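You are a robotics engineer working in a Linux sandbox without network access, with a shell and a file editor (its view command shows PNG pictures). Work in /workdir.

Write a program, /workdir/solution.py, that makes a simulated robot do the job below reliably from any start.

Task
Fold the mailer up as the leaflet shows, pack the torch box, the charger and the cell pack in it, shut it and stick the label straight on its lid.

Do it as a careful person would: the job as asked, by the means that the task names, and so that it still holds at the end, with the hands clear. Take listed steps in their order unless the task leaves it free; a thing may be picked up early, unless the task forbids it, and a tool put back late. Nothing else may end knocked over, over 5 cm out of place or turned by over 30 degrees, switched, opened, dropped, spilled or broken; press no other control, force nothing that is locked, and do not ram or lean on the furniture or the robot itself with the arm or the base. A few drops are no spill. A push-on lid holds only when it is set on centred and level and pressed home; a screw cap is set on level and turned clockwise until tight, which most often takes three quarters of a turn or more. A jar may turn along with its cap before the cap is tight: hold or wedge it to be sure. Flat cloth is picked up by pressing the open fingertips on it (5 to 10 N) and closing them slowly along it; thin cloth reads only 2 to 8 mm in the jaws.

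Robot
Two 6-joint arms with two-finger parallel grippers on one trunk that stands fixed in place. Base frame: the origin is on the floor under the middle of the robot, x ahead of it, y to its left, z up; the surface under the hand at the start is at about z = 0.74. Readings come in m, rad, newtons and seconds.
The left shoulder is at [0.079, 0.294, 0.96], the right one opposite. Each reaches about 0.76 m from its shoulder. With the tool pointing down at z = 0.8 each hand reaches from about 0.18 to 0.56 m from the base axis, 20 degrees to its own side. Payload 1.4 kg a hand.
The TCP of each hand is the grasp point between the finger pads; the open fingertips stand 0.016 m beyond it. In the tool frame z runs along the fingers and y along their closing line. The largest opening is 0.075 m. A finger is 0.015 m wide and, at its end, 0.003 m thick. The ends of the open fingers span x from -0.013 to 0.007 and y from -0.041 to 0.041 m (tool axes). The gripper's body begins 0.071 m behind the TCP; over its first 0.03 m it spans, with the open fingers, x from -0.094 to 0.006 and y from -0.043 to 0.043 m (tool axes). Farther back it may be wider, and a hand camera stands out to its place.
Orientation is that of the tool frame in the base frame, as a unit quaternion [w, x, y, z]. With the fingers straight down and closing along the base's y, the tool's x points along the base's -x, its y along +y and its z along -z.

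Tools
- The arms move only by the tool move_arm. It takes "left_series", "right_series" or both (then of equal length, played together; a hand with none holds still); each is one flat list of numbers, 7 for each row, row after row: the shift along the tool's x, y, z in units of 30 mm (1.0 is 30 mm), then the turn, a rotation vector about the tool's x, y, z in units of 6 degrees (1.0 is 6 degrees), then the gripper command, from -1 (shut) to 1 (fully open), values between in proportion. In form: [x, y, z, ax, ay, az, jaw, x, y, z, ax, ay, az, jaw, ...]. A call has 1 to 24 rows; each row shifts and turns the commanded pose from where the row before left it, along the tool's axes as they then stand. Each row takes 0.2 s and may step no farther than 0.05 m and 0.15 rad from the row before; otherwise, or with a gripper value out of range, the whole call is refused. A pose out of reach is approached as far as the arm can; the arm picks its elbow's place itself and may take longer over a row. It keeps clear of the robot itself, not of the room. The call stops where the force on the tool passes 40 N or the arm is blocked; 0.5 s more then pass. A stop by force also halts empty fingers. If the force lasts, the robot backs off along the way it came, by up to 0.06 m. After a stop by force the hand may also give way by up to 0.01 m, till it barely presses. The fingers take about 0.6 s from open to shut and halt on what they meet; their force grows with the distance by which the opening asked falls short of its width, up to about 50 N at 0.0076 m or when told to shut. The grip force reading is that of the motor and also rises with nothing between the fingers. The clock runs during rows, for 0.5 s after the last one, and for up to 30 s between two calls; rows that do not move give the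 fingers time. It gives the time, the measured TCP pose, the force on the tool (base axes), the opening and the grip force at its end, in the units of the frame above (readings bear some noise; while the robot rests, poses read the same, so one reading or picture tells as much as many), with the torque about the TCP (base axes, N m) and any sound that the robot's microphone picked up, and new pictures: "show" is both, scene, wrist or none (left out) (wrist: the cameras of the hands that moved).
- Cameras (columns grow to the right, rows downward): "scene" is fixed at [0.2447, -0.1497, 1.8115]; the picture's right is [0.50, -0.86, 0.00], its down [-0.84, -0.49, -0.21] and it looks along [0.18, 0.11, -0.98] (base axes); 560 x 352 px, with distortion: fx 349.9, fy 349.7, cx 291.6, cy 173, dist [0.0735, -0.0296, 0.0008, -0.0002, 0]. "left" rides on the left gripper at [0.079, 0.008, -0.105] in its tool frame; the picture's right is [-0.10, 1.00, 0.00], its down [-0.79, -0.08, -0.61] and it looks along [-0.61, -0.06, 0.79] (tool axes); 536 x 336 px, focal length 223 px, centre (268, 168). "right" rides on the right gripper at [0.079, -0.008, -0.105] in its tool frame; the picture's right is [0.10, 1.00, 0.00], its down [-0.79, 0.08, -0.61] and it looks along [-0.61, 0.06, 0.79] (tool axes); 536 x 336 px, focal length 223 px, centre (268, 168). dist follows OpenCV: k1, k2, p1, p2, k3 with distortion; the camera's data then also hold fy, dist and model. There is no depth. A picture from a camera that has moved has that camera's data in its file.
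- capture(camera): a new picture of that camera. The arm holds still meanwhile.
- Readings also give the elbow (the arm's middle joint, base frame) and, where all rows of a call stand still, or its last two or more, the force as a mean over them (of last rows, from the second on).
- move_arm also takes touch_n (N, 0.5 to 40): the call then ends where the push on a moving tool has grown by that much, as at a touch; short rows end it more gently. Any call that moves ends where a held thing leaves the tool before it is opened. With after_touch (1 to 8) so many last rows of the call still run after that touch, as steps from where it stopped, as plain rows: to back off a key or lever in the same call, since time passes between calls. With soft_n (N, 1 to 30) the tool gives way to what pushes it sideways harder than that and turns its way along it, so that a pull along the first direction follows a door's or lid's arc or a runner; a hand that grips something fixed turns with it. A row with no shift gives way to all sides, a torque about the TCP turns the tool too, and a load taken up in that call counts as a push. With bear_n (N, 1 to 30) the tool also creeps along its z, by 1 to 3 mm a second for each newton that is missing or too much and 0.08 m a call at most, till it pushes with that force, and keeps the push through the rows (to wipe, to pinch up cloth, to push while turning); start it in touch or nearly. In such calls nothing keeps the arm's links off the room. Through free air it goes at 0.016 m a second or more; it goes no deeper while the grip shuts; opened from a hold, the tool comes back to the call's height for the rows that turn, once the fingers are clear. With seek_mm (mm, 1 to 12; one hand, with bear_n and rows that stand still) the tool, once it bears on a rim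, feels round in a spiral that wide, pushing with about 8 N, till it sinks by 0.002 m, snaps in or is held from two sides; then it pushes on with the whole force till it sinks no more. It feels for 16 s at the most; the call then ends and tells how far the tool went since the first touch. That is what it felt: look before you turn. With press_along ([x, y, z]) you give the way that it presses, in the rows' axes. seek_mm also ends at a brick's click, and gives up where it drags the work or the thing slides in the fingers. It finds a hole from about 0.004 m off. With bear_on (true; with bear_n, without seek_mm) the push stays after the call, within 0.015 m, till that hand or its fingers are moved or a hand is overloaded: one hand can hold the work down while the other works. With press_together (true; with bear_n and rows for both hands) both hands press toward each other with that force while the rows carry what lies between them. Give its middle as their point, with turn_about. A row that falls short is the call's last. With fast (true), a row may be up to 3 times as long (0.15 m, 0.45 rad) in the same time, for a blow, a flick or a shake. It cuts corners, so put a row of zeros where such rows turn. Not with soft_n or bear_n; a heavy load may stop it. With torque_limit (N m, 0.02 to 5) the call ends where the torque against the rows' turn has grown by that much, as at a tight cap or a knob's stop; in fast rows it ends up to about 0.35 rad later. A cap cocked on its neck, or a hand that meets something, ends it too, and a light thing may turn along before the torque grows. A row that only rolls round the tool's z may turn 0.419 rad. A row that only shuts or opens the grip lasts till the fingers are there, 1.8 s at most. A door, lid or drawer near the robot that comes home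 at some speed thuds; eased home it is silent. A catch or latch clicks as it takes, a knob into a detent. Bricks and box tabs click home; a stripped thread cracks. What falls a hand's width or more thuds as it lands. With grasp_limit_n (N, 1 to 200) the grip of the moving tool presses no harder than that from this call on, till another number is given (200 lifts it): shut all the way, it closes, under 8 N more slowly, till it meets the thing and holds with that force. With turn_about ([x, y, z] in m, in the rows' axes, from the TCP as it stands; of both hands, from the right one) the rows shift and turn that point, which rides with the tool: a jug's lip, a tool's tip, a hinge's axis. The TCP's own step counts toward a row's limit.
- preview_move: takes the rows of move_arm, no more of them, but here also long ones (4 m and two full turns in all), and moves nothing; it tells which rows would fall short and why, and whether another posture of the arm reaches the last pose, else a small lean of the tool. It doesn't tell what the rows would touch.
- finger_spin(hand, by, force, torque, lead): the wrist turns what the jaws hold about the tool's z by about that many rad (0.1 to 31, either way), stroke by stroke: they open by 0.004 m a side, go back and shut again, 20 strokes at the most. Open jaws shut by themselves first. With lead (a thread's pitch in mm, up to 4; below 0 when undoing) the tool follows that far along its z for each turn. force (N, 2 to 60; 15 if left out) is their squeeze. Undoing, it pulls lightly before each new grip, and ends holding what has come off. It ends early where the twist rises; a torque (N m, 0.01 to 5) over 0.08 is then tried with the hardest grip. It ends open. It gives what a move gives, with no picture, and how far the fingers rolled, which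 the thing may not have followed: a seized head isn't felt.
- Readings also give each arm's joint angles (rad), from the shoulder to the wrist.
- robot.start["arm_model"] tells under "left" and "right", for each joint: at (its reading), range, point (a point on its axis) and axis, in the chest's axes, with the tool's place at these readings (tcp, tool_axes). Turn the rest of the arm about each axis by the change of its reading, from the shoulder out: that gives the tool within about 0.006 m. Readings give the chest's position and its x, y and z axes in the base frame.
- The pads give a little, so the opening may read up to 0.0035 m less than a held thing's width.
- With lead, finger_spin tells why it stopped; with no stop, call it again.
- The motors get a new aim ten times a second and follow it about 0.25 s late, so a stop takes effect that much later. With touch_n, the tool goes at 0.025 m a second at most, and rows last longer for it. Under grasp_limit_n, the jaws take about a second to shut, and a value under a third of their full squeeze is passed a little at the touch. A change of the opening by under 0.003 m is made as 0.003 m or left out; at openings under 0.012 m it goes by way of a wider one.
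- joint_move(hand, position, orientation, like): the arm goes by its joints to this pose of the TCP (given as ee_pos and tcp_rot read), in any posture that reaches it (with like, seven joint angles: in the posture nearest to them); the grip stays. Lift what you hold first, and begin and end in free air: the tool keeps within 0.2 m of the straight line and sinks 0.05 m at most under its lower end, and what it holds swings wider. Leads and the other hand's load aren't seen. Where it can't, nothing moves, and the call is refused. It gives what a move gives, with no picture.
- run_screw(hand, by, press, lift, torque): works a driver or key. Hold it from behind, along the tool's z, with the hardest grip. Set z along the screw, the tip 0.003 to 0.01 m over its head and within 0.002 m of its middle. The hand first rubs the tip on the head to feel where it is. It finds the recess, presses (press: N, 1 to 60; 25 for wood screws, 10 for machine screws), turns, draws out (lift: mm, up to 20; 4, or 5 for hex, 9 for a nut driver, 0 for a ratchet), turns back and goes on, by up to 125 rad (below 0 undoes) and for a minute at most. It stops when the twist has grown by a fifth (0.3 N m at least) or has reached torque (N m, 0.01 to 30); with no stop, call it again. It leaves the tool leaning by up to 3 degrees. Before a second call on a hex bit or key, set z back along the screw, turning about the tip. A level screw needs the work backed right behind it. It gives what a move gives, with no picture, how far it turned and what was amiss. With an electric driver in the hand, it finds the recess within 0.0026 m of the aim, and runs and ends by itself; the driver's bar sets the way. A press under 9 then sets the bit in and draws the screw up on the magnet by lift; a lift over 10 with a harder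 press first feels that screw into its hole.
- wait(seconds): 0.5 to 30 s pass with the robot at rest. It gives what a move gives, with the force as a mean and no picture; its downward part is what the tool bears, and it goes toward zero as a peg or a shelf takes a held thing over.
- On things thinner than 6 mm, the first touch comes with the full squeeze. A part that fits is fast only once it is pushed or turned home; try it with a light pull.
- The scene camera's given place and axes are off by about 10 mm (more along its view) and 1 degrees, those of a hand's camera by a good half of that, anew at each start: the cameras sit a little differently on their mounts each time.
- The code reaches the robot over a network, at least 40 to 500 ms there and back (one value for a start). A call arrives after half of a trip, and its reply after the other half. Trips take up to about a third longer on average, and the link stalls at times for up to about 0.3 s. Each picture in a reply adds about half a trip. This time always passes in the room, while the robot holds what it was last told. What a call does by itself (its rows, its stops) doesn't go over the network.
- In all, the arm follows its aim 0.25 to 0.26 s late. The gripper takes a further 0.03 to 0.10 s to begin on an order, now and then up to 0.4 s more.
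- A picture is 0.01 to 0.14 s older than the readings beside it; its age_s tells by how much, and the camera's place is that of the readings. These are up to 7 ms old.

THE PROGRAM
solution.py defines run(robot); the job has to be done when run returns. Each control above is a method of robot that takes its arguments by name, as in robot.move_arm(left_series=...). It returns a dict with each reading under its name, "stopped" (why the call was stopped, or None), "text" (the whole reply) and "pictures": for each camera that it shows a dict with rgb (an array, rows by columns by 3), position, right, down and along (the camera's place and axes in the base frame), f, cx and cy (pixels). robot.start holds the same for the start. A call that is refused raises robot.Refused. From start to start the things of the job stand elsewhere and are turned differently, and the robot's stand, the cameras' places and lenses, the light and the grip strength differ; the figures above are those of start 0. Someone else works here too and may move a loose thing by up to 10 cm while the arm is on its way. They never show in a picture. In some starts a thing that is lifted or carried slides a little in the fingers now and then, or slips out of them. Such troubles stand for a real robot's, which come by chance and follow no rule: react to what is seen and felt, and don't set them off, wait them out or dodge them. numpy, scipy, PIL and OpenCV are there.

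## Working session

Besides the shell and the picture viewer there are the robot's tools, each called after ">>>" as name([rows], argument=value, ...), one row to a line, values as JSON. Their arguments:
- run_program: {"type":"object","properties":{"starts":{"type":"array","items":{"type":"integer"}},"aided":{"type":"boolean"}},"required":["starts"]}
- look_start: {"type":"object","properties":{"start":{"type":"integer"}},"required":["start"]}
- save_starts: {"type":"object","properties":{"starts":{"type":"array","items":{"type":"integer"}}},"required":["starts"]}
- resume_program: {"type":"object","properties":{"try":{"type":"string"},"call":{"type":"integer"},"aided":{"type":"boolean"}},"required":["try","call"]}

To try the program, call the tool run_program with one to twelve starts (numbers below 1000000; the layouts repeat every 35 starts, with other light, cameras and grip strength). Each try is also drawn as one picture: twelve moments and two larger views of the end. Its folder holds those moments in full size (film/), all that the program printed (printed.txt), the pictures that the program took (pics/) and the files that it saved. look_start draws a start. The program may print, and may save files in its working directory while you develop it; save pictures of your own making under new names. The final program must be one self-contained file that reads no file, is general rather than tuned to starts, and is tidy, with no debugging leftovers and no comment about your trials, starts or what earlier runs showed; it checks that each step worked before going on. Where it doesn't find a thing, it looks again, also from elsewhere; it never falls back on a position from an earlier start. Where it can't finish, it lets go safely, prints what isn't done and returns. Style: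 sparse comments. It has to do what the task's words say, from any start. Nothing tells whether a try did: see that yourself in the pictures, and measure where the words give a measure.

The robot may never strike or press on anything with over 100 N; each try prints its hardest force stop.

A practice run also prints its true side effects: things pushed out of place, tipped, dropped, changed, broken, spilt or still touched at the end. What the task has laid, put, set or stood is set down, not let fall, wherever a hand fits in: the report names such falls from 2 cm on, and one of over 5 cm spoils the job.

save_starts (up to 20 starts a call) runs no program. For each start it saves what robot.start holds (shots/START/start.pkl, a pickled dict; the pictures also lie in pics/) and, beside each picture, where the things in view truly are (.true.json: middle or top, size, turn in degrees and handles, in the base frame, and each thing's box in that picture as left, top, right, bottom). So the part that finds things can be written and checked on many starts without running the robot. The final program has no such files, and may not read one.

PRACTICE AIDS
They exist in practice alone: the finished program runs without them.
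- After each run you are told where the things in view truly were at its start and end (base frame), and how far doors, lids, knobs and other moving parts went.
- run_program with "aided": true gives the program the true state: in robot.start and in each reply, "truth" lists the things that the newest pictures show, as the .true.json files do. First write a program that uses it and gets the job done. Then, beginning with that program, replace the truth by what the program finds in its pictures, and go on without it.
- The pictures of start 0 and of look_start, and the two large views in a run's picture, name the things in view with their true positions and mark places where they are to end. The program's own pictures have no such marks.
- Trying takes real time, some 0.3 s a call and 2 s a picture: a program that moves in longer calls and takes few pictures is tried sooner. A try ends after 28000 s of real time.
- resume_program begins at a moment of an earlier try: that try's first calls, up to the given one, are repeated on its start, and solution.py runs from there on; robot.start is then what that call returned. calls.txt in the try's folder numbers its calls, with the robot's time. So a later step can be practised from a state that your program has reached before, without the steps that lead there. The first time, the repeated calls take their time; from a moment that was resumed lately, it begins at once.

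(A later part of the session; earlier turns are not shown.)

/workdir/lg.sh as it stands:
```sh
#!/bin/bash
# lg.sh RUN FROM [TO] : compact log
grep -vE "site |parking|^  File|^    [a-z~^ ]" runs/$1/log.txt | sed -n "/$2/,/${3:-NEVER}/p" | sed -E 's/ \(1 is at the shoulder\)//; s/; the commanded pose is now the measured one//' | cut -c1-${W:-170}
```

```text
truly, at the start (base frame, m): mailer middle [0.496, 0.15, 0.741], turned 121.0 degrees; torch box middle [0.302, 0.296, 0.753], turned -10.0 degrees; mailer inside top [0.493, 0.148, 0.743], turned 121.0 degrees; charger middle [0.577, 0.391, 0.751], turned -52.0 degrees; cell pack middle [0.285, -0.137, 0.752], turned 34.0 degrees; label middle [0.506, -0.225, 0.815], turned -78.0 degrees; mailer tuck flap middle [0.262, 0.011, 0.741], turned to -0.0 degrees (shut 90.0, open 0.0); mailer right back ear middle [0.355, 0.208, 0.741], turned to 0.0 degrees (shut 90.0, open 0.0); mailer lid middle [0.338, 0.056, 0.741], turned to -0.0 degrees (shut 90.0, open 0.0); mailer left lid wing middle [0.393, -0.04, 0.741], turned to 0.0 degrees (shut 90.0, open 0.0); mailer right lid wing middle [0.28, 0.15, 0.741], turned to 0.0 degrees (shut 90.0, open 0.0); mailer right inner wall middle [0.394, 0.321, 0.741], turned to 0.0 degrees (shut 90.0, open 0.0); mailer right wall top middle [0.412, 0.292, 0.741], turned to 0.0 degrees (shut 90.0, open 0.0); mailer right outer wall middle [0.43, 0.262, 0.741], turned to 0.0 degrees (shut 90.0, open 0.0); mailer back wall middle [0.416, 0.102, 0.741], turned to -0.0 degrees (shut 90.0, open 0.0); mailer left back ear middle [0.48, -0.002, 0.741], turned to 0.0 degrees (shut 90.0, open 0.0)
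truly, at the end (base frame, m): mailer middle [0.385, 0.221, 0.741], turned -85.0 degrees; torch box middle [0.331, 0.504, 0.753], turned 121.0 degrees; mailer inside top [0.389, 0.221, 0.743], turned -85.0 degrees; charger middle [0.559, 0.483, 0.751], turned -68.0 degrees; cell pack middle [0.357, -0.249, 0.752], turned -80.0 degrees; label middle [0.506, -0.225, 0.815], turned -78.0 degrees; mailer left front ear middle [0.327, 0.311, 0.78], turned to 90.4 degrees (shut 90.0, open 0.0); mailer left lid wing middle [0.483, 0.34, 0.856], turned to 14.1 degrees (shut 90.0, open 0.0); mailer left back ear middle [0.428, 0.32, 0.781], turned to 89.4 degrees (shut 90.0, open 0.0); mailer left outer wall middle [0.373, 0.351, 0.742], turned to 0.3 degrees (shut 90.0, open 0.0); mailer left wall top middle [0.37, 0.385, 0.742], turned to 1.0 degrees (shut 90.0, open 0.0); mailer left inner wall middle [0.367, 0.42, 0.743], turned to 0.0 degrees (shut 90.0, open 0.0); mailer front wall middle [0.31, 0.215, 0.77], turned to 65.0 degrees (shut 90.0, open 0.0); mailer lid middle [0.498, 0.231, 0.853], turned to 6.6 degrees (shut 90.0, open 0.0); mailer tuck flap middle [0.531, 0.234, 0.934], turned to -0.9 degrees (shut 90.0, open 0.0); mailer back wall middle [0.461, 0.228, 0.769], turned to 61.7 degrees (shut 90.0, open 0.0)
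truly, parts that move: mailer tuck flap turns from 90 (shut) to 0 (open) degrees: -0 at the start, -1 to -0 on the way, -0.9 at the end; mailer right back ear turns from 90 (shut) to 0 (open) degrees: 0 at the start, -4 to 126.8 on the way, 67 at the end; mailer lid turns from 90 (shut) to 0 (open) degrees: -0 at the start, -0 to 9.1 on the way, 6.6 at the end; mailer left lid wing turns from 90 (shut) to 0 (open) degrees: 0 at the start, 0 to 14.4 on the way, 14.1 at the end; mailer right lid wing turns from 90 (shut) to 0 (open) degrees: 0 at the start, 0 to 63.2 on the way, 55.8 at the end; mailer right inner wall turns from 90 (shut) to 0 (open) degrees: 0 at the start, 0 to 0 on the way, 0 at the end; mailer right wall top turns from 90 (shut) to 0 (open) degrees: 0 at the start, 0 to 0.1 on the way, 0.1 at the end; mailer right outer wall turns from 90 (shut) to 0 (open) degrees: 0 at the start, -1.7 to 1.1 on the way, 0 at the end
Stopped: could not fold in an ear. Not done: fold up the mailer; pack the three items; shut the lid; stick the label straight on

start 5: the program ran to its end; ended at 654 s after 424 calls; force stops 0; side effects: none; picture: runs/111_start5/film.png
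truly, at the start (base frame, m): mailer middle [0.38, 0.109, 0.741], turned -73.0 degrees; torch box middle [0.342, 0.415, 0.753], turned -30.0 degrees; mailer inside top [0.384, 0.111, 0.743], turned -73.0 degrees; charger middle [0.345, 0.532, 0.751], turned 94.0 degrees; cell pack middle [0.269, -0.132, 0.752], turned -117.0 degrees; label middle [0.538, -0.218, 0.815], turned -92.0 degrees; mailer left inner wall middle [0.321, 0.299, 0.741], turned to 0.0 degrees (shut 90.0, open 0.0); mailer left wall top middle [0.331, 0.267, 0.741], turned to 0.0 degrees (shut 90.0, open 0.0); mailer right front ear middle [0.329, -0.035, 0.741], turned to -0.0 degrees (shut 90.0, open 0.0); mailer front wall middle [0.292, 0.082, 0.741], turned to 0.0 degrees (shut 90.0, open 0.0); mailer left outer wall middle [0.341, 0.233, 0.741], turned to 0.0 degrees (shut 90.0, open 0.0); mailer left back ear middle [0.431, 0.254, 0.741], turned to 0.0 degrees (shut 90.0, open 0.0); mailer right outer wall middle [0.419, -0.015, 0.741], turned to 0.0 degrees (shut 90.0, open 0.0); mailer left front ear middle [0.256, 0.199, 0.741], turned to -0.0 degrees (shut 90.0, open 0.0); mailer right wall top middle [0.43, -0.048, 0.741], turned to 0.0 degrees (shut 90.0, open 0.0); mailer left lid wing middle [0.524, 0.27, 0.741], turned to 0.0 degrees (shut 90.0, open 0.0)
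truly, at the end (base frame, m): mailer middle [0.364, 0.097, 0.742], turned -81.0 degrees; mailer inside top [0.368, 0.097, 0.743], turned -81.0 degrees; cell pack middle [0.274, -0.152, 0.752], turned -21.0 degrees; label middle [0.538, -0.218, 0.815], turned -92.0 degrees; mailer left inner wall middle [0.332, 0.293, 0.742], turned to -0.0 degrees (shut 90.0, open 0.0); mailer left wall top middle [0.338, 0.259, 0.742], turned to -0.0 degrees (shut 90.0, open 0.0); mailer left outer wall middle [0.343, 0.225, 0.742], turned to 0.0 degrees (shut 90.0, open 0.0); mailer left front ear middle [0.254, 0.203, 0.742], turned to -0.0 degrees (shut 90.0, open 0.0); mailer left back ear middle [0.435, 0.232, 0.742], turned to 0.0 degrees (shut 90.0, open 0.0); mailer left lid wing middle [0.53, 0.235, 0.742], turned to 0.0 degrees (shut 90.0, open 0.0); mailer right inner wall middle [0.395, -0.1, 0.742], turned to 0.0 degrees (shut 90.0, open 0.0); label feeder middle [0.574, -0.219, 0.777], turned -92.0 degrees; mailer front wall middle [0.272, 0.082, 0.742], turned to 0.0 degrees (shut 90.0, open 0.0); mailer back wall middle [0.456, 0.111, 0.742], turned to -0.0 degrees (shut 90.0, open 0.0); mailer right wall top middle [0.39, -0.066, 0.742], turned to -0.0 degrees (shut 90.0, open 0.0); mailer right front ear middle [0.292, -0.039, 0.742], turned to 0.0 degrees (shut 90.0, open 0.0)
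truly, parts that move: mailer left inner wall turns from 90 (shut) to 0 (open) degrees: 0 at the start, 0 to 0 on the way, -0 at the end; mailer left wall top turns from 90 (shut) to 0 (open) degrees: 0 at the start, 0 to 0 on the way, -0 at the end; mailer right front ear turns from 90 (shut) to 0 (open) degrees: -0 at the start, -0 to -0 on the way, 0 at the end; mailer front wall turns from 90 (shut) to 0 (open) degrees: 0 at the start, 0 to 0 on the way, 0 at the end; mailer left outer wall turns from 90 (shut) to 0 (open) degrees: 0 at the start, 0 to 0 on the way, 0 at the end; mailer left back ear turns from 90 (shut) to 0 (open) degrees: 0 at the start, 0 to 0 on the way, 0 at the end; mailer right outer wall turns from 90 (shut) to 0 (open) degrees: 0 at the start, 0 to 0 on the way, 0 at the end; mailer left front ear turns from 90 (shut) to 0 (open) degrees: -0 at the start, -0 to -0 on the way, -0 at the end
Stopped: could not fold up the back wall. Not done: fold up the mailer; pack the three items; shut the lid; stick the label straight on

start 9: the program ran to its end; ended at 1074 s after 668 calls; force stops 0; side effects: none; picture: runs/111_start9/film.png
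truly, at the start (base frame, m): mailer middle [0.335, 0.061, 0.741], turned -92.0 degrees; torch box middle [0.37, 0.479, 0.753], turned -96.0 degrees; mailer inside top [0.339, 0.061, 0.743], turned -92.0 degrees; charger middle [0.268, 0.321, 0.751], turned -28.0 degrees; cell pack middle [0.323, -0.251, 0.752], turned -175.0 degrees; label middle [0.483, -0.166, 0.815], turned -111.0 degrees; mailer right front ear middle [0.24, -0.059, 0.741], turned to -0.0 degrees (shut 90.0, open 0.0); mailer right outer wall middle [0.331, -0.069, 0.741], turned to 0.0 degrees (shut 90.0, open 0.0); mailer right wall top middle [0.33, -0.104, 0.741], turned to 0.0 degrees (shut 90.0, open 0.0); mailer right inner wall middle [0.329, -0.138, 0.741], turned to 0.0 degrees (shut 90.0, open 0.0); mailer front wall middle [0.242, 0.063, 0.741], turned to 0.0 degrees (shut 90.0, open 0.0); mailer right back ear middle [0.423, -0.064, 0.741], turned to 0.0 degrees (shut 90.0, open 0.0); mailer left wall top middle [0.339, 0.225, 0.741], turned to 0.0 degrees (shut 90.0, open 0.0); mailer left inner wall middle [0.34, 0.26, 0.741], turned to 0.0 degrees (shut 90.0, open 0.0); mailer left outer wall middle [0.338, 0.191, 0.741], turned to 0.0 degrees (shut 90.0, open 0.0); mailer back wall middle [0.428, 0.058, 0.741], turned to -0.0 degrees (shut 90.0, open 0.0)
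truly, at the end (base frame, m): mailer middle [0.41, 0.083, 0.741], turned -88.0 degrees; label middle [0.416, 0.066, 0.804], turned -88.0 degrees; mailer left wall top middle [0.406, 0.178, 0.805], turned to 79.6 degrees (shut 90.0, open 0.0); mailer left outer wall middle [0.406, 0.181, 0.773], turned to 89.7 degrees (shut 90.0, open 0.0); mailer left inner wall middle [0.406, 0.174, 0.775], turned to 99.7 degrees (shut 90.0, open 0.0); mailer left lid wing middle [0.407, 0.168, 0.779], turned to 94.6 degrees (shut 90.0, open 0.0); label feeder middle [0.518, -0.179, 0.777], turned -113.0 degrees; mailer lid middle [0.41, 0.083, 0.802], turned to 91.3 degrees (shut 90.0, open 0.0); mailer front wall middle [0.348, 0.08, 0.773], turned to 89.5 degrees (shut 90.0, open 0.0); black plug middle [0.436, 0.617, 0.746], turned -90.0 degrees; black lead middle [0.324, 0.645, 0.743]; mailer back wall middle [0.471, 0.085, 0.773], turned to 90.9 degrees (shut 90.0, open 0.0); mailer right wall top middle [0.414, -0.013, 0.805], turned to 80.9 degrees (shut 90.0, open 0.0); black plug middle [0.436, 0.673, 0.746], turned -90.0 degrees; mailer right outer wall middle [0.414, -0.016, 0.773], turned to 89.6 degrees (shut 90.0, open 0.0); mailer right inner wall middle [0.414, -0.009, 0.775], turned to 98.3 degrees (shut 90.0, open 0.0)
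truly, parts that move: mailer right front ear turns from 90 (shut) to 0 (open) degrees: -0 at the start, -0 to 170.9 on the way, 89.6 at the end; mailer right outer wall turns from 90 (shut) to 0 (open) degrees: 0 at the start, 0 to 90.4 on the way, 89.6 at the end; mailer right wall top turns from 90 (shut) to 0 (open) degrees: 0 at the start, 0 to 99.3 on the way, 80.9 at the end; mailer right inner wall turns from 90 (shut) to 0 (open) degrees: 0 at the start, 0 to 109.2 on the way, 98.3 at the end; mailer front wall turns from 90 (shut) to 0 (open) degrees: 0 at the start, 0 to 123.9 on the way, 89.5 at the end; mailer right back ear turns from 90 (shut) to 0 (open) degrees: 0 at the start, -2.7 to 171.8 on the way, 89.6 at the end; mailer left wall top turns from 90 (shut) to 0 (open) degrees: 0 at the start, 0 to 81.8 on the way, 79.6 at the end; mailer left inner wall turns from 90 (shut) to 0 (open) degrees: 0 at the start, 0 to 109.6 on the way, 99.7 at the end

start 10: the program ran to its end; ended at 1095 s after 576 calls; force stops 0; side effects: none; picture: runs/111_start10/film.png
truly, at the start (base frame, m): mailer middle [0.285, 0.095, 0.741], turned -91.0 degrees; torch box middle [0.4, 0.493, 0.753], turned 12.0 degrees; mailer inside top [0.289, 0.095, 0.743], turned -91.0 degrees; charger middle [0.52, 0.38, 0.751], turned -40.0 degrees; cell pack middle [0.265, -0.315, 0.752], turned 119.0 degrees; label middle [0.544, -0.272, 0.815], turned -62.0 degrees; mailer right wall top middle [0.282, -0.07, 0.741], turned to 0.0 degrees (shut 90.0, open 0.0); mailer right inner wall middle [0.282, -0.104, 0.741], turned to 0.0 degrees (shut 90.0, open 0.0); mailer right outer wall middle [0.283, -0.035, 0.741], turned to 0.0 degrees (shut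 90.0, open 0.0); mailer right back ear middle [0.375, -0.029, 0.741], turned to 0.0 degrees (shut 90.0, open 0.0); mailer right front ear middle [0.191, -0.025, 0.741], turned to -0.0 degrees (shut 90.0, open 0.0); mailer right lid wing middle [0.469, -0.019, 0.741], turned to 0.0 degrees (shut 90.0, open 0.0); mailer back wall middle [0.379, 0.093, 0.741], turned to -0.0 degrees (shut 90.0, open 0.0); mailer left outer wall middle [0.288, 0.225, 0.741], turned to 0.0 degrees (shut 90.0, open 0.0); mailer left wall top middle [0.289, 0.26, 0.741], turned to 0.0 degrees (shut 90.0, open 0.0); mailer left front ear middle [0.196, 0.219, 0.741], turned to -0.0 degrees (shut 90.0, open 0.0)
truly, at the end (base frame, m): mailer middle [0.411, 0.027, 0.741], turned -90.0 degrees; label middle [0.42, 0.011, 0.804], turned -89.0 degrees; mailer left wall top middle [0.411, 0.122, 0.805], turned to 78.0 degrees (shut 90.0, open 0.0); mailer left outer wall middle [0.41, 0.125, 0.773], turned to 89.7 degrees (shut 90.0, open 0.0); mailer left inner wall middle [0.411, 0.118, 0.775], turned to 101.2 degrees (shut 90.0, open 0.0); label feeder middle [0.575, -0.256, 0.777], turned -62.0 degrees; mailer right wall top middle [0.411, -0.068, 0.805], turned to 80.4 degrees (shut 90.0, open 0.0); black plug middle [0.436, 0.617, 0.746], turned -90.0 degrees; black lead middle [0.324, 0.645, 0.743]; mailer right outer wall middle [0.411, -0.072, 0.773], turned to 89.6 degrees (shut 90.0, open 0.0); mailer right inner wall middle [0.411, -0.065, 0.775], turned to 98.8 degrees (shut 90.0, open 0.0); mailer lid middle [0.411, 0.027, 0.802], turned to 91.0 degrees (shut 90.0, open 0.0); mailer front wall middle [0.349, 0.026, 0.773], turned to 89.2 degrees (shut 90.0, open 0.0); black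 plug middle [0.436, 0.673, 0.746], turned -90.0 degrees; mailer back wall middle [0.472, 0.027, 0.773], turned to 91.2 degrees (shut 90.0, open 0.0); green plug middle [0.436, 0.732, 0.746], turned -90.0 degrees
truly, parts that move: mailer right wall top turns from 90 (shut) to 0 (open) degrees: 0 at the start, 0 to 99.4 on the way, 80.4 at the end; mailer right inner wall turns from 90 (shut) to 0 (open) degrees: 0 at the start, 0 to 109.7 on the way, 98.8 at the end; mailer right outer wall turns from 90 (shut) to 0 (open) degrees: 0 at the start, 0 to 90.4 on the way, 89.6 at the end; mailer right back ear turns from 90 (shut) to 0 (open) degrees: 0 at the start, -2 to 172 on the way, 89.6 at the end; mailer right front ear turns from 90 (shut) to 0 (open) degrees: -0 at the start, -0 to 168.1 on the way, 89.5 at the end; mailer right lid wing turns from 90 (shut) to 0 (open) degrees: 0 at the start, -0.9 to 172 on the way, 95.1 at the end; mailer back wall turns from 90 (shut) to 0 (open) degrees: -0 at the start, -0.1 to 135.4 on the way, 91.2 at the end; mailer left outer wall turns from 90 (shut) to 0 (open) degrees: 0 at the start, -0.1 to 90.4 on the way, 89.7 at the end

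start 13: the program ran to its end; ended at 1115 s after 615 calls; force stops 0; side effects: none; picture: runs/111_start13/film.png
truly, at the start (base frame, m): mailer middle [0.369, -0.047, 0.741], turned -113.0 degrees; torch box middle [0.593, 0.089, 0.753], turned 47.0 degrees; mailer inside top [0.373, -0.049, 0.743], turned -113.0 degrees; charger middle [0.482, 0.303, 0.751], turned 114.0 degrees; cell pack middle [0.375, -0.295, 0.752], turned -172.0 degrees; label middle [0.622, -0.339, 0.815], turned -105.0 degrees; mailer left front ear middle [0.334, 0.101, 0.741], turned to -0.0 degrees (shut 90.0, open 0.0); mailer left outer wall middle [0.421, 0.072, 0.741], turned to 0.0 degrees (shut 90.0, open 0.0); mailer front wall middle [0.284, -0.01, 0.741], turned to 0.0 degrees (shut 90.0, open 0.0); mailer left wall top middle [0.435, 0.104, 0.741], turned to 0.0 degrees (shut 90.0, open 0.0); mailer left inner wall middle [0.449, 0.135, 0.741], turned to 0.0 degrees (shut 90.0, open 0.0); mailer left back ear middle [0.502, 0.028, 0.741], turned to 0.0 degrees (shut 90.0, open 0.0); mailer back wall middle [0.455, -0.085, 0.741], turned to -0.0 degrees (shut 90.0, open 0.0); mailer right front ear middle [0.237, -0.123, 0.741], turned to -0.0 degrees (shut 90.0, open 0.0); mailer right outer wall middle [0.318, -0.167, 0.741], turned to 0.0 degrees (shut 90.0, open 0.0); mailer left lid wing middle [0.583, -0.02, 0.741], turned to 0.0 degrees (shut 90.0, open 0.0)
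truly, at the end (base frame, m): label middle [0.43, -0.001, 0.804], turned -90.0 degrees; black lead middle [0.374, 0.545, 0.743]; black plug middle [0.486, 0.517, 0.746], turned -90.0 degrees; mailer left wall top middle [0.429, 0.109, 0.805], turned to 82.4 degrees (shut 90.0, open 0.0); mailer left outer wall middle [0.429, 0.113, 0.773], turned to 89.6 degrees (shut 90.0, open 0.0); mailer left inner wall middle [0.428, 0.105, 0.774], turned to 96.9 degrees (shut 90.0, open 0.0); mailer right wall top middle [0.422, -0.081, 0.805], turned to 80.6 degrees (shut 90.0, open 0.0); black plug middle [0.486, 0.573, 0.746], turned -90.0 degrees; mailer right outer wall middle [0.422, -0.084, 0.773], turned to 89.6 degrees (shut 90.0, open 0.0); mailer right inner wall middle [0.422, -0.077, 0.775], turned to 98.6 degrees (shut 90.0, open 0.0); mailer right lid wing middle [0.422, -0.071, 0.779], turned to 93.9 degrees (shut 90.0, open 0.0); green plug middle [0.486, 0.632, 0.746], turned -90.0 degrees; label feeder middle [0.656, -0.348, 0.777], turned -105.0 degrees; mailer front wall middle [0.363, 0.016, 0.773], turned to 89.3 degrees (shut 90.0, open 0.0); mailer lid middle [0.426, 0.014, 0.802], turned to 91.1 degrees (shut 90.0, open 0.0); mailer back wall middle [0.486, 0.012, 0.773], turned to 91.1 degrees (shut 90.0, open 0.0)
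truly, parts that move: mailer left front ear turns from 90 (shut) to 0 (open) degrees: -0 at the start, -0.1 to 170.6 on the way, 89.5 at the end; mailer left outer wall turns from 90 (shut) to 0 (open) degrees: 0 at the start, 0 to 90.4 on the way, 89.6 at the end; mailer front wall turns from 90 (shut) to 0 (open) degrees: 0 at the start, 0 to 123.8 on the way, 89.3 at the end; mailer left wall top turns from 90 (shut) to 0 (open) degrees: 0 at the start, 0 to 85.2 on the way, 82.4 at the end; mailer left inner wall turns from 90 (shut) to 0 (open) degrees: 0 at the start, 0 to 110.4 on the way, 96.9 at the end; mailer left back ear turns from 90 (shut) to 0 (open) degrees: 0 at the start, -2 to 172 on the way, 89.6 at the end; mailer back wall turns from 90 (shut) to 0 (open) degrees: -0 at the start, -0 to 135.9 on the way, 91.1 at the end; mailer right front ear turns from 90 (shut) to 0 (open) degrees: -0 at the start, -0 to 171.1 on the way, 89.5 at the end

start 15: the program ran to its end; ended at 1365 s after 717 calls; force stops 2, the hardest at 52 N; side effects: none; picture: runs/111_start15/film.png
truly, at the start (base frame, m): mailer middle [0.263, -0.079, 0.741], turned -82.0 degrees; torch box middle [0.545, 0.182, 0.753], turned -3.0 degrees; mailer inside top [0.267, -0.079, 0.743], turned -82.0 degrees; charger middle [0.263, 0.305, 0.751], turned -11.0 degrees; cell pack middle [0.227, -0.404, 0.752], turned -120.0 degrees; label middle [0.446, -0.323, 0.815], turned -117.0 degrees; mailer left wall top middle [0.239, 0.084, 0.741], turned to 0.0 degrees (shut 90.0, open 0.0); mailer left outer wall middle [0.244, 0.049, 0.741], turned to 0.0 degrees (shut 90.0, open 0.0); mailer left inner wall middle [0.234, 0.118, 0.741], turned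 to 0.0 degrees (shut 90.0, open 0.0); mailer left back ear middle [0.336, 0.055, 0.741], turned to 0.0 degrees (shut 90.0, open 0.0); mailer left front ear middle [0.155, 0.028, 0.741], turned to -0.0 degrees (shut 90.0, open 0.0); mailer right wall top middle [0.288, -0.242, 0.741], turned to 0.0 degrees (shut 90.0, open 0.0); mailer right outer wall middle [0.283, -0.208, 0.741], turned to 0.0 degrees (shut 90.0, open 0.0); mailer right inner wall middle [0.293, -0.276, 0.741], turned to 0.0 degrees (shut 90.0, open 0.0); mailer right back ear middle [0.372, -0.187, 0.741], turned to 0.0 degrees (shut 90.0, open 0.0); mailer back wall middle [0.356, -0.066, 0.741], turned to -0.0 degrees (shut 90.0, open 0.0)
truly, at the end (base frame, m): label middle [0.423, 0.018, 0.804], turned -85.0 degrees; black plug middle [0.386, 0.467, 0.746], turned -90.0 degrees; label feeder middle [0.482, -0.341, 0.777], turned -120.0 degrees; black lead middle [0.274, 0.495, 0.743]; black plug middle [0.386, 0.523, 0.746], turned -90.0 degrees; mailer left wall top middle [0.41, 0.129, 0.805], turned to 80.0 degrees (shut 90.0, open 0.0); mailer left outer wall middle [0.41, 0.132, 0.773], turned to 89.6 degrees (shut 90.0, open 0.0); green plug middle [0.386, 0.582, 0.746], turned -90.0 degrees; mailer left inner wall middle [0.41, 0.125, 0.775], turned to 99.3 degrees (shut 90.0, open 0.0); mailer right wall top middle [0.418, -0.062, 0.805], turned to 82.5 degrees (shut 90.0, open 0.0); mailer right outer wall middle [0.418, -0.065, 0.773], turned to 89.6 degrees (shut 90.0, open 0.0); mailer right inner wall middle [0.418, -0.058, 0.774], turned to 96.8 degrees (shut 90.0, open 0.0); mailer lid middle [0.414, 0.034, 0.802], turned to 91.1 degrees (shut 90.0, open 0.0); mailer front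 wall middle [0.352, 0.031, 0.773], turned to 89.3 degrees (shut 90.0, open 0.0); mailer back wall middle [0.475, 0.036, 0.773], turned to 91.1 degrees (shut 90.0, open 0.0)
truly, parts that move: mailer left wall top turns from 90 (shut) to 0 (open) degrees: 0 at the start, 0 to 82 on the way, 80 at the end; mailer left outer wall turns from 90 (shut) to 0 (open) degrees: 0 at the start, 0 to 90.4 on the way, 89.6 at the end; mailer left inner wall turns from 90 (shut) to 0 (open) degrees: 0 at the start, 0 to 108.6 on the way, 99.3 at the end; mailer left back ear turns from 90 (shut) to 0 (open) degrees: 0 at the start, -0.5 to 172 on the way, 89.6 at the end; mailer left front ear turns from 90 (shut) to 0 (open) degrees: -0 at the start, -0 to 170.4 on the way, 89.6 at the end; mailer right wall top turns from 90 (shut) to 0 (open) degrees: 0 at the start, 0 to 99.3 on the way, 82.5 at the end; mailer right outer wall turns from 90 (shut) to 0 (open) degrees: 0 at the start, 0 to 90.4 on the way, 89.6 at the end; mailer right inner wall turns from 90 (shut) to 0 (open) degrees: 0 at the start, 0 to 109.6 on the way, 96.8 at the end

start 21: the program ran to its end; ended at 924 s after 555 calls; force stops 0; side effects: none; picture: runs/111_start21/film.png
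truly, at the start (base frame, m): mailer middle [0.473, -0.128, 0.741], turned -32.0 degrees; torch box middle [0.411, 0.169, 0.753], turned -30.0 degrees; mailer inside top [0.475, -0.125, 0.743], turned -32.0 degrees; charger middle [0.525, 0.283, 0.751], turned -117.0 degrees; cell pack middle [0.376, -0.33, 0.752], turned 97.0 degrees; label middle [0.557, -0.385, 0.815], turned -63.0 degrees; mailer left inner wall middle [0.303, -0.023, 0.741], turned to 0.0 degrees (shut 90.0, open 0.0); mailer left wall top middle [0.332, -0.041, 0.741], turned to 0.0 degrees (shut 90.0, open 0.0); mailer left outer wall middle [0.362, -0.06, 0.741], turned to 0.0 degrees (shut 90.0, open 0.0); mailer left back ear middle [0.417, 0.014, 0.741], turned to 0.0 degrees (shut 90.0, open 0.0); mailer left front ear middle [0.32, -0.142, 0.741], turned to -0.0 degrees (shut 90.0, open 0.0); mailer left lid wing middle [0.476, 0.088, 0.741], turned to 0.0 degrees (shut 90.0, open 0.0); mailer front wall middle [0.424, -0.207, 0.741], turned to 0.0 degrees (shut 90.0, open 0.0); mailer back wall middle [0.522, -0.049, 0.741], turned to -0.0 degrees (shut 90.0, open 0.0); mailer right front ear middle [0.528, -0.27, 0.741], turned to -0.0 degrees (shut 90.0, open 0.0); mailer lid middle [0.57, 0.029, 0.741], turned to -0.0 degrees (shut 90.0, open 0.0)
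truly, at the end (base frame, m): label middle [0.424, 0.002, 0.804], turned -88.0 degrees; black lead middle [0.374, 0.545, 0.743]; black plug middle [0.486, 0.517, 0.746], turned -90.0 degrees; mailer left wall top middle [0.418, 0.096, 0.805], turned to 79.2 degrees (shut 90.0, open 0.0); mailer left outer wall middle [0.418, 0.099, 0.773], turned to 89.7 degrees (shut 90.0, open 0.0); mailer left inner wall middle [0.418, 0.092, 0.775], turned to 100.0 degrees (shut 90.0, open 0.0); mailer right wall top middle [0.426, -0.094, 0.805], turned to 82.5 degrees (shut 90.0, open 0.0); label feeder middle [0.589, -0.369, 0.777], turned -63.0 degrees; black plug middle [0.486, 0.573, 0.746], turned -90.0 degrees; mailer right outer wall middle [0.426, -0.098, 0.773], turned to 89.6 degrees (shut 90.0, open 0.0); mailer right inner wall middle [0.426, -0.091, 0.774], turned to 96.8 degrees (shut 90.0, open 0.0); green plug middle [0.486, 0.632, 0.746], turned -90.0 degrees; mailer lid middle [0.422, 0.001, 0.802], turned to 91.0 degrees (shut 90.0, open 0.0); mailer front wall middle [0.36, -0.002, 0.773], turned to 89.2 degrees (shut 90.0, open 0.0); mailer back wall middle [0.483, 0.003, 0.773], turned to 91.2 degrees (shut 90.0, open 0.0)
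truly, parts that move: mailer left inner wall turns from 90 (shut) to 0 (open) degrees: 0 at the start, 0 to 110.1 on the way, 100 at the end; mailer left wall top turns from 90 (shut) to 0 (open) degrees: 0 at the start, 0 to 88.4 on the way, 79.2 at the end; mailer left outer wall turns from 90 (shut) to 0 (open) degrees: 0 at the start, 0 to 90.5 on the way, 89.7 at the end; mailer left back ear turns from 90 (shut) to 0 (open) degrees: 0 at the start, -2.5 to 172 on the way, 89.5 at the end; mailer left front ear turns from 90 (shut) to 0 (open) degrees: -0 at the start, -0 to 170.7 on the way, 89.6 at the end; mailer left lid wing turns from 90 (shut) to 0 (open) degrees: 0 at the start, -2.4 to 172 on the way, 93.9 at the end; mailer front wall turns from 90 (shut) to 0 (open) degrees: 0 at the start, 0 to 124.8 on the way, 89.2 at the end; mailer back wall turns from 90 (shut) to 0 (open) degrees: -0 at the start, -0 to 136.1 on the way, 91.2 at the end

start 30: the program ran to its end; ended at 1027 s after 497 calls; force stops 0; side effects: none; picture: runs/111_start30/film.png
truly, at the start (base frame, m): mailer middle [0.409, 0.148, 0.741], turned -97.0 degrees; torch box middle [0.331, 0.424, 0.753], turned -79.0 degrees; mailer inside top [0.413, 0.148, 0.743], turned -97.0 degrees; charger middle [0.572, 0.35, 0.751], turned 95.0 degrees; cell pack middle [0.336, -0.206, 0.752], turned 104.0 degrees; label middle [0.587, -0.102, 0.815], turned -101.0 degrees; mailer left front ear middle [0.332, 0.28, 0.741], turned to -0.0 degrees (shut 90.0, open 0.0); mailer left outer wall middle [0.424, 0.277, 0.741], turned to 0.0 degrees (shut 90.0, open 0.0); mailer right front ear middle [0.304, 0.037, 0.741], turned to -0.0 degrees (shut 90.0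, open 0.0); mailer left wall top middle [0.428, 0.312, 0.741], turned to 0.0 degrees (shut 90.0, open 0.0); mailer front wall middle [0.317, 0.159, 0.741], turned to 0.0 degrees (shut 90.0, open 0.0); mailer left inner wall middle [0.432, 0.346, 0.741], turned to 0.0 degrees (shut 90.0, open 0.0); mailer right inner wall middle [0.386, -0.05, 0.741], turned to 0.0 degrees (shut 90.0, open 0.0); mailer right wall top middle [0.39, -0.016, 0.741], turned to 0.0 degrees (shut 90.0, open 0.0); mailer right outer wall middle [0.394, 0.019, 0.741], turned to 0.0 degrees (shut 90.0, open 0.0); mailer left back ear middle [0.514, 0.259, 0.741], turned to 0.0 degrees (shut 90.0, open 0.0)
truly, at the end (base frame, m): mailer middle [0.405, 0.137, 0.741], turned -91.0 degrees; label middle [0.408, 0.121, 0.804], turned -92.0 degrees; mailer left wall top middle [0.407, 0.232, 0.805], turned to 75.3 degrees (shut 90.0, open 0.0); mailer left outer wall middle [0.407, 0.236, 0.773], turned to 89.7 degrees (shut 90.0, open 0.0); mailer left inner wall middle [0.407, 0.229, 0.775], turned to 103.8 degrees (shut 90.0, open 0.0); mailer left lid wing middle [0.407, 0.222, 0.779], turned to 94.5 degrees (shut 90.0, open 0.0); mailer lid middle [0.406, 0.137, 0.802], turned to 91.2 degrees (shut 90.0, open 0.0); mailer front wall middle [0.344, 0.138, 0.773], turned to 89.3 degrees (shut 90.0, open 0.0); mailer tuck flap middle [0.347, 0.138, 0.772], turned to 88.4 degrees (shut 90.0, open 0.0); mailer back wall middle [0.466, 0.136, 0.773], turned to 91.0 degrees (shut 90.0, open 0.0); mailer right wall top middle [0.404, 0.042, 0.805], turned to 81.5 degrees (shut 90.0, open 0.0); mailer right inner wall middle [0.404, 0.046, 0.774], turned to 97.8 degrees (shut 90.0, open 0.0); mailer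 right outer wall middle [0.404, 0.039, 0.773], turned to 89.6 degrees (shut 90.0, open 0.0); black lead middle [0.374, 0.695, 0.743]; black plug middle [0.486, 0.667, 0.746], turned -90.0 degrees; label feeder middle [0.622, -0.109, 0.777], turned -101.0 degrees
truly, parts that move: mailer left front ear turns from 90 (shut) to 0 (open) degrees: -0 at the start, -1 to 172 on the way, 89.6 at the end; mailer left outer wall turns from 90 (shut) to 0 (open) degrees: 0 at the start, 0 to 90.8 on the way, 89.7 at the end; mailer right front ear turns from 90 (shut) to 0 (open) degrees: -0 at the start, -1 to 170 on the way, 89.5 at the end; mailer left wall top turns from 90 (shut) to 0 (open) degrees: 0 at the start, 0 to 79.9 on the way, 75.3 at the end; mailer front wall turns from 90 (shut) to 0 (open) degrees: 0 at the start, 0 to 124.7 on the way, 89.3 at the end; mailer left inner wall turns from 90 (shut) to 0 (open) degrees: 0 at the start, -0.1 to 122.2 on the way, 103.8 at the end; mailer right inner wall turns from 90 (shut) to 0 (open) degrees: 0 at the start, 0 to 108.5 on the way, 97.8 at the end; mailer right wall top turns from 90 (shut) to 0 (open) degrees: 0 at the start, 0 to 98.9 on the way, 81.5 at the end

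start 31: the program ran to its end; ended at 1079 s after 581 calls; force stops 0; side effects: none; picture: runs/111_start31/film.png
truly, at the start (base frame, m): mailer middle [0.265, 0.117, 0.741], turned -83.0 degrees; torch box middle [0.315, 0.471, 0.753], turned -140.0 degrees; mailer inside top [0.269, 0.117, 0.743], turned -83.0 degrees; charger middle [0.402, 0.433, 0.751], turned 151.0 degrees; cell pack middle [0.234, -0.168, 0.752], turned 101.0 degrees; label middle [0.363, -0.217, 0.815], turned -53.0 degrees; mailer right outer wall middle [0.282, -0.012, 0.741], turned to 0.0 degrees (shut 90.0, open 0.0); mailer right wall top middle [0.286, -0.047, 0.741], turned to 0.0 degrees (shut 90.0, open 0.0); mailer right inner wall middle [0.29, -0.081, 0.741], turned to 0.0 degrees (shut 90.0, open 0.0); mailer right front ear middle [0.19, -0.016, 0.741], turned to -0.0 degrees (shut 90.0, open 0.0); mailer right back ear middle [0.372, 0.007, 0.741], turned to 0.0 degrees (shut 90.0, open 0.0); mailer front wall middle [0.173, 0.105, 0.741], turned to 0.0 degrees (shut 90.0, open 0.0); mailer back wall middle [0.358, 0.128, 0.741], turned to -0.0 degrees (shut 90.0, open 0.0); label feeder middle [0.391, -0.196, 0.777], turned -53.0 degrees; mailer left back ear middle [0.341, 0.25, 0.741], turned to 0.0 degrees (shut 90.0, open 0.0); mailer left outer wall middle [0.249, 0.246, 0.741], turned to 0.0 degrees (shut 90.0, open 0.0)
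truly, at the end (base frame, m): label middle [0.409, 0.046, 0.804], turned -87.0 degrees; label feeder middle [0.391, -0.196, 0.777], turned -53.0 degrees; mailer left wall top middle [0.399, 0.159, 0.806], turned to 72.4 degrees (shut 90.0, open 0.0); mailer left outer wall middle [0.399, 0.162, 0.773], turned to 89.8 degrees (shut 90.0, open 0.0); mailer left inner wall middle [0.399, 0.155, 0.776], turned to 106.7 degrees (shut 90.0, open 0.0); mailer lid middle [0.404, 0.064, 0.802], turned to 91.2 degrees (shut 90.0, open 0.0); mailer front wall middle [0.342, 0.061, 0.773], turned to 89.4 degrees (shut 90.0, open 0.0); mailer right wall top middle [0.408, -0.031, 0.805], turned to 81.0 degrees (shut 90.0, open 0.0); black plug middle [0.386, 0.667, 0.746], turned -90.0 degrees; mailer right outer wall middle [0.409, -0.034, 0.773], turned to 89.6 degrees (shut 90.0, open 0.0); mailer back wall middle [0.465, 0.067, 0.773], turned to 91.0 degrees (shut 90.0, open 0.0); mailer right inner wall middle [0.408, -0.027, 0.775], turned to 98.3 degrees (shut 90.0, open 0.0); black lead middle [0.274, 0.695, 0.743]; black plug middle [0.386, 0.723, 0.746], turned -90.0 degrees
truly, parts that move: mailer right outer wall turns from 90 (shut) to 0 (open) degrees: 0 at the start, 0 to 90.4 on the way, 89.6 at the end; mailer right wall top turns from 90 (shut) to 0 (open) degrees: 0 at the start, -7.8 to 99.5 on the way, 81 at the end; mailer right inner wall turns from 90 (shut) to 0 (open) degrees: 0 at the start, -9.8 to 105.7 on the way, 98.3 at the end; mailer right front ear turns from 90 (shut) to 0 (open) degrees: -0 at the start, -0 to 170.4 on the way, 89.5 at the end; mailer right back ear turns from 90 (shut) to 0 (open) degrees: 0 at the start, -2.9 to 172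 on the way, 89.6 at the end; mailer front wall turns from 90 (shut) to 0 (open) degrees: 0 at the start, 0 to 115 on the way, 89.4 at the end; mailer back wall turns from 90 (shut) to 0 (open) degrees: -0 at the start, -0 to 136 on the way, 91 at the end; mailer left back ear turns from 90 (shut) to 0 (open) degrees: 0 at the start, -2.4 to 172 on the way, 89.6 at the end
```

```bash
cd /workdir && for s in 0 2 3 4 5 9 10 13 15 21 30 31; do echo "$s: $(grep -c OVERRIDE runs/111_start$s/log.txt) ov; $(grep '^==' runs/111_start$s/log.txt | sed -E 's/ real=[0-9]+ cpu=[0-9]+//; s/== //; s/ #[0-9]+ t=/:/' | tr '\n' ' ')"; done; grep -h -B1 OVERRIDE runs/111_start*/log.txt | cut -c1-150 | head -60
```

```text
0: 0 ov; survey:149 parked:186 back:285 front:333 ears:413 upright:443 left:497 right:557 packed:682 tuck:811 shut:862 label:980 
2: 0 ov; survey:23 parked:136 back:248 front:295 ears:391 upright:424 left:501 right:568 packed:699 tuck:840 shut:895 label:1014 
3: 0 ov; survey:123 parked:228 
4: 1 ov; survey:25 parked:136 back:377 front:427 
5: 0 ov; survey:156 parked:228 
9: 0 ov; survey:21 parked:87 back:348 front:396 ears:483 upright:528 left:580 right:643 packed:766 tuck:903 shut:959 label:1073 
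10: 0 ov; survey:22 parked:96 back:282 front:333 ears:441 upright:495 left:547 right:617 packed:762 tuck:911 shut:970 label:1093 
13: 0 ov; survey:131 parked:197 back:315 front:366 ears:484 upright:532 left:604 right:663 packed:778 tuck:913 shut:965 label:1115 
15: 0 ov; survey:156 parked:253 back:519 front:574 ears:673 upright:730 left:784 right:852 packed:992 tuck:1145 shut:1201 label:1364 
21: 0 ov; survey:20 parked:84 back:221 front:266 ears:341 upright:370 left:421 right:478 packed:628 tuck:762 shut:813 label:924 
30: 0 ov; survey:22 parked:100 back:218 front:270 ears:346 upright:381 left:481 right:550 packed:691 tuck:847 shut:910 label:1025 
31: 1 ov; survey:23 parked:129 back:230 front:280 ears:396 upright:428 left:509 right:640 packed:774 tuck:912 shut:965 label:1079 
   look #197 q0.44 lead 16/3 dM 1 1 -0.3 wR-56
   OVERRIDE wR
--
   look #292 q0.50 lead 5/3 dM -1 -2 0.2 eRB+21 wR-56
   OVERRIDE eRB wR
```

```bash
cd /workdir && ./lg.sh 111_start3 parked | head -40; echo; ./lg.sh 111_start5 parked | head -30
```

```text
#126 parked | = (362 150 -92)
== parked #126 t=228 real=451 cpu=34
#126 stroke 1 0.0241 (367 94 -91) | = (362 150 -92)
   look #133 q0.91 dM -1 -0 -0.0
   look #139 q0.83 dM 2 1 0.0
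#139 lag (353 154 -91) [-2.59 -3.31 -0.939] [30.6 17.4 1.1] | = (362 150 -92)
   look #143 q0.90 dM -1 -0 -0.2
#143 slid (367 94 -91) | = (363 150 -92)
#143 stroke 1 0.0241 (367 94 -91) | = (363 150 -92)
   look #149 q0.90 dM -1 -1 -0.2
   look #155 q0.82 dM 2 -0 -0.1
#155 lag (353 155 -91) [-4.64 -3.94 -1.08] [31.2 18.1 1.41] | = (363 150 -92)
   look #159 q0.90 dM -1 -0 -0.1
#159 slid (367 94 -91) | = (363 150 -92)
#159 stroke 1 0.0241 (367 94 -91) | = (363 150 -92)
   look #166 q0.90 dM -0 -1 -0.2
   look #172 q0.82 dM 2 -0 -0.1
#172 lag (353 155 -91) [-3.96 -4.23 -1.05] [32.7 18.8 1.74] | = (363 150 -92)
   look #176 q0.90 dM -1 -1 -0.2
#176 slid (367 94 -91) | = (363 150 -92)
#176 stroke 1 0.0241 (367 94 -91) | = (363 150 -92)
   look #183 q0.90 dM -1 -1 -0.2
   look #189 q0.82 dM 2 -0 -0.1
#189 lag (353 155 -91) [-4.71 -4.38 -0.676] [27.6 15.7 1.35] | = (363 150 -92)
   look #193 q0.91 dM -1 -1 -0.1
#193 slid (367 94 -91) | = (363 150 -92)
#193 stroke 1 0.0241 (367 94 -91) | = (363 150 -92)
   look #200 q0.91 dM -0 -1 -0.2
   look #206 q0.82 dM 2 -0 -0.1
#206 lag (353 155 -91) [-4.09 -3.68 -0.793] [30.7 16.8 0.985] | = (363 150 -92)
   look #210 q0.91 dM -1 -0 -0.2
#210 slid (367 94 -91) | = (363 150 -92)
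#210 stroke 1 0.0241 (367 94 -91) | = (363 150 -92)
   look #215 q0.90 dM -1 -1 -0.2
   look #221 q0.81 dM 2 -0 -0.1
#221 lag (354 155 -91) [-3.61 -3.86 -0.924] [29.7 16.6 1.08] | = (363 150 -92)
   look #225 q0.90 dM -1 -0 -0.2
#225 slid (367 94 -91) | = (363 150 -92)
#225 stroke 1 0.0241 (367 94 -91) | = (363 150 -92)
   look #230 q0.90 dM -1 -1 -0.3

#97 parked | = (380 109 -73)
== parked #97 t=228 real=436 cpu=30
#97 stroke 1 0.0223 (380 50 -90) | = (380 109 -73)
   look #104 q0.88 dM 1 -0 0.0
   look #110 q0.84 dM 2 0 -0.4
#110 lag (371 95 -79) [-1.76 -7.86 0.0401] [42.2 -6.35 1.19] | = (367 99 -79)
   look #114 q0.90 dM 0 -1 -0.3
#114 slid (380 50 -90) | = (367 98 -79)
#114 stroke 1 0.0223 (380 50 -90) | = (367 98 -79)
   look #120 q0.88 dM -0 -0 -0.3
   look #126 q0.86 dM 2 -0 -0.7
#126 lag (371 94 -79) [-5.55 -4.35 -0.0541] [38.5 -5.78 1.66] | = (367 98 -79)
   look #130 q0.89 dM 1 -1 -0.5
#130 slid (380 50 -90) | = (367 98 -79)
#130 stroke 1 0.0223 (380 50 -90) | = (367 98 -79)
   look #137 q0.89 dM 0 -1 -0.6
   look #143 q0.83 dM 1 0 -1.0
#143 lag (370 93 -79) [-5.19 -4.62 0.0543] [36.6 -6.17 1.4] | = (366 97 -79)
   look #147 q0.89 dM 1 -1 -0.2
#147 slid (380 50 -90) | = (366 98 -80)
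#147 stroke 1 0.0223 (380 50 -90) | = (366 98 -80)
   look #154 q0.89 dM 1 -1 -0.2
   look #160 q0.86 dM 2 0 -0.4
#160 lag (369 93 -80) [-5.17 -4.42 -0.0127] [37.5 -5.75 1.28] | = (365 98 -80)
   look #164 q0.89 dM 1 -1 -0.3
#164 slid (380 50 -90) | = (365 98 -80)
#164 stroke 1 0.0223 (380 50 -90) | = (365 98 -80)
   look #170 q0.88 dM 1 -0 -0.3
   look #176 q0.85 dM 1 0 -0.4
#176 lag (369 93 -80) [-3.27 -4.44 0.0018] [34.8 -5.6 1.44] | = (365 97 -80)
```

```bash
cd /workdir; grep -n "def in_notch" -A1 old/v*/sites.py | cut -c1-150; for s in 0 2 4 9 10 13 15 21 30 31; do echo "-- $s"; grep -E " stroke | lag " runs/111_start$s/log.txt | sed -E 's/\|.*//; s/^#[0-9]+ //' | awk '/stroke/{printf "\n%s",$0;next}{printf " |%s",$0}' | sed -E 's/([0-9])\.[0-9]+/\1/g; s/ +/ /g; s/lag //g; s/stroke //' | head -9 | cut -c1-170; echo; done
```

```text
old/v10/sites.py:97:    def in_notch(self, M, notch, turn, z=-3, out=0):
old/v10/sites.py-98-        u, v, du, dv = notch
--
old/v11/sites.py:97:    def in_notch(self, M, notch, turn, z=-9, out=0):
old/v11/sites.py-98-        u, v, du, dv = notch
--
old/v5/sites.py:96:    def in_notch(self, M, notch, turn, z=-3, out=0):
old/v5/sites.py-97-        u, v, du, dv = notch
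--
old/v6/sites.py:97:    def in_notch(self, M, notch, turn, z=-3, out=0):
old/v6/sites.py-98-        u, v, du, dv = notch
--
old/v7/sites.py:97:    def in_notch(self, M, notch, turn, z=-3, out=0):
old/v7/sites.py-98-        u, v, du, dv = notch
--
old/v8/sites.py:97:    def in_notch(self, M, notch, turn, z=-3, out=0):
old/v8/sites.py-98-        u, v, du, dv = notch
--
old/v9/sites.py:97:    def in_notch(self, M, notch, turn, z=-3, out=0):
old/v9/sites.py-98-        u, v, du, dv = notch
-- 0

1 0 (380 50 -90) |(392 49 -84) [1 1 -0] [4 -3 0] |(383 51 -90) [1 0 -0] [4 -3 0] 

-- 2

1 0 (375 131 -86) |(385 140 -99) [4 -4 0] [-5 8 2] |(388 126 -87) [13 -7 1] [-16 17 3] |(383 123 -84) [14 -9 1] [-18 17 3] 

-- 4

1 0 (424 136 158) |(442 131 153) [-3 4 0] [2 -15 4] |(432 130 157) [-1 4 0] [7 -19 4] |(428 132 158) [-2 3 0] [9 -20 5] 
1 0 (416 215 -165) |(434 172 174) [38 -80 2] [0 0 -1] 
1 0 (412 171 -155) |(418 176 -160) [-3 -3 2] [-3 -0 1] |(412 173 -154) [-1 -0 3] [-10 2 2] 
1 0 (366 140 -123) |(371 151 -130) [-0 0 1] [-9 12 2] |(365 139 -124) [0 1 1] [-10 17 2] 
1 0 (361 75 -92) |(365 89 -101) [8 5 1] [-5 15 2] |(363 73 -93) [16 6 2] [-8 17 2] 

-- 9

1 0 (361 112 -91) |(335 60 -92) [-12 10 1] [6 -7 -2] 
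1 0 (361 112 -91) |(335 60 -92) [-11 10 0] [5 -6 -2] 
1 0 (361 112 -91) |(335 60 -92) [-16 10 1] [5 -6 -2] 
1 0 (361 112 -91) |(335 60 -92) [-14 12 1] [4 -7 -2] 
1 0 (361 112 -91) |(335 60 -92) [-13 8 0] [4 -6 -2] 
1 0 (361 112 -91) |(335 60 -92) [-11 7 0] [3 -5 -2] 
1 0 (361 112 -91) |(335 61 -92) [-11 8 0] [4 -5 -2] 
1 0 (361 112 -91) |(335 61 -92) [-13 8 1] [4 -5 -2] 

-- 10

1 0 (380 50 -90) |(353 72 -93) [4 17 2] [5 30 3] 
1 0 (380 50 -90) |(353 72 -93) [-6 -2 -1] [14 30 3] 
1 0 (380 50 -90) |(353 72 -92) [-6 -3 -1] [9 9 0] |(355 71 -93) [-6 -3 -2] [12 15 -0] |(356 70 -93) [-3 -3 -2] [23 38 0] 
1 0 (380 50 -90) |(358 68 -93) [-6 -3 -1] [7 11 0] |(365 58 -93) [-6 -2 -1] [3 18 0] |(377 48 -92) [-6 -2 -1] [4 45 1] 

-- 13

1 0 (380 50 -90) |(370 -21 -112) [-19 -39 0] [2 5 -1] 
1 0 (380 50 -90) |(405 31 -99) [4 -23 2] [-5 -1 1] |(389 43 -94) [8 -30 3] [-33 -1 2] 

-- 15

1 0 (350 -2 -90) |(329 -31 -86) [-8 29 2] [0 10 3] 
1 0 (350 -2 -90) |(328 -30 -86) [-8 12 -0] [6 -7 -0] |(328 -30 -86) [-21 33 -0] [6 -6 -1] 
1 0 (350 -2 -90) |(328 -30 -86) [-6 9 -0] [5 -4 -0] |(328 -30 -86) [-16 25 -1] [4 -3 -1] 
1 0 (350 -2 -90) |(328 -30 -86) [-6 11 -0] [5 -3 -0] |(328 -30 -86) [-18 28 -0] [4 -3 -1] 
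1 0 (350 -2 -90) |(328 -30 -86) [-7 11 -0] [5 -4 -0] |(328 -30 -86) [-19 31 -0] [5 -3 -0] 
1 0 (350 -2 -90) |(328 -30 -86) [-6 11 -0] [5 -3 -0] |(328 -29 -86) [-20 31 -0] [4 -2 -1] 
1 0 (350 -2 -90) |(328 -30 -86) [-6 12 -0] [4 -4 -0] |(335 -15 -87) [-5 20 -0] [4 -4 0] |(341 -1 -87) [-1 29 -0] [4 -4 -0] 

-- 21

1 0 (388 31 -61) |(424 -18 -55) [-25 6 1] [-46 1 4] 
1 0 (380 50 -90) |(395 29 -86) [1 1 1] [-16 -1 3] |(385 36 -92) [-9 0 1] [-40 -0 3] 
1 0 (380 50 -90) |(385 34 -92) [-7 -6 0] [4 6 0] |(384 35 -92) [-7 -6 1] [-1 6 0] |(385 54 -90) [0 -4 1] [-11 4 3] 

-- 30

1 0 (372 126 -83) |(383 142 -88) [1 -1 0] [-4 3 0] |(377 124 -82) [1 -2 0] [-4 4 1] 

-- 31

1 0 (352 129 -89) |(321 112 -83) [-8 8 1] [4 19 1] |(352 129 -90) [-5 15 3] [0 21 2] 
```

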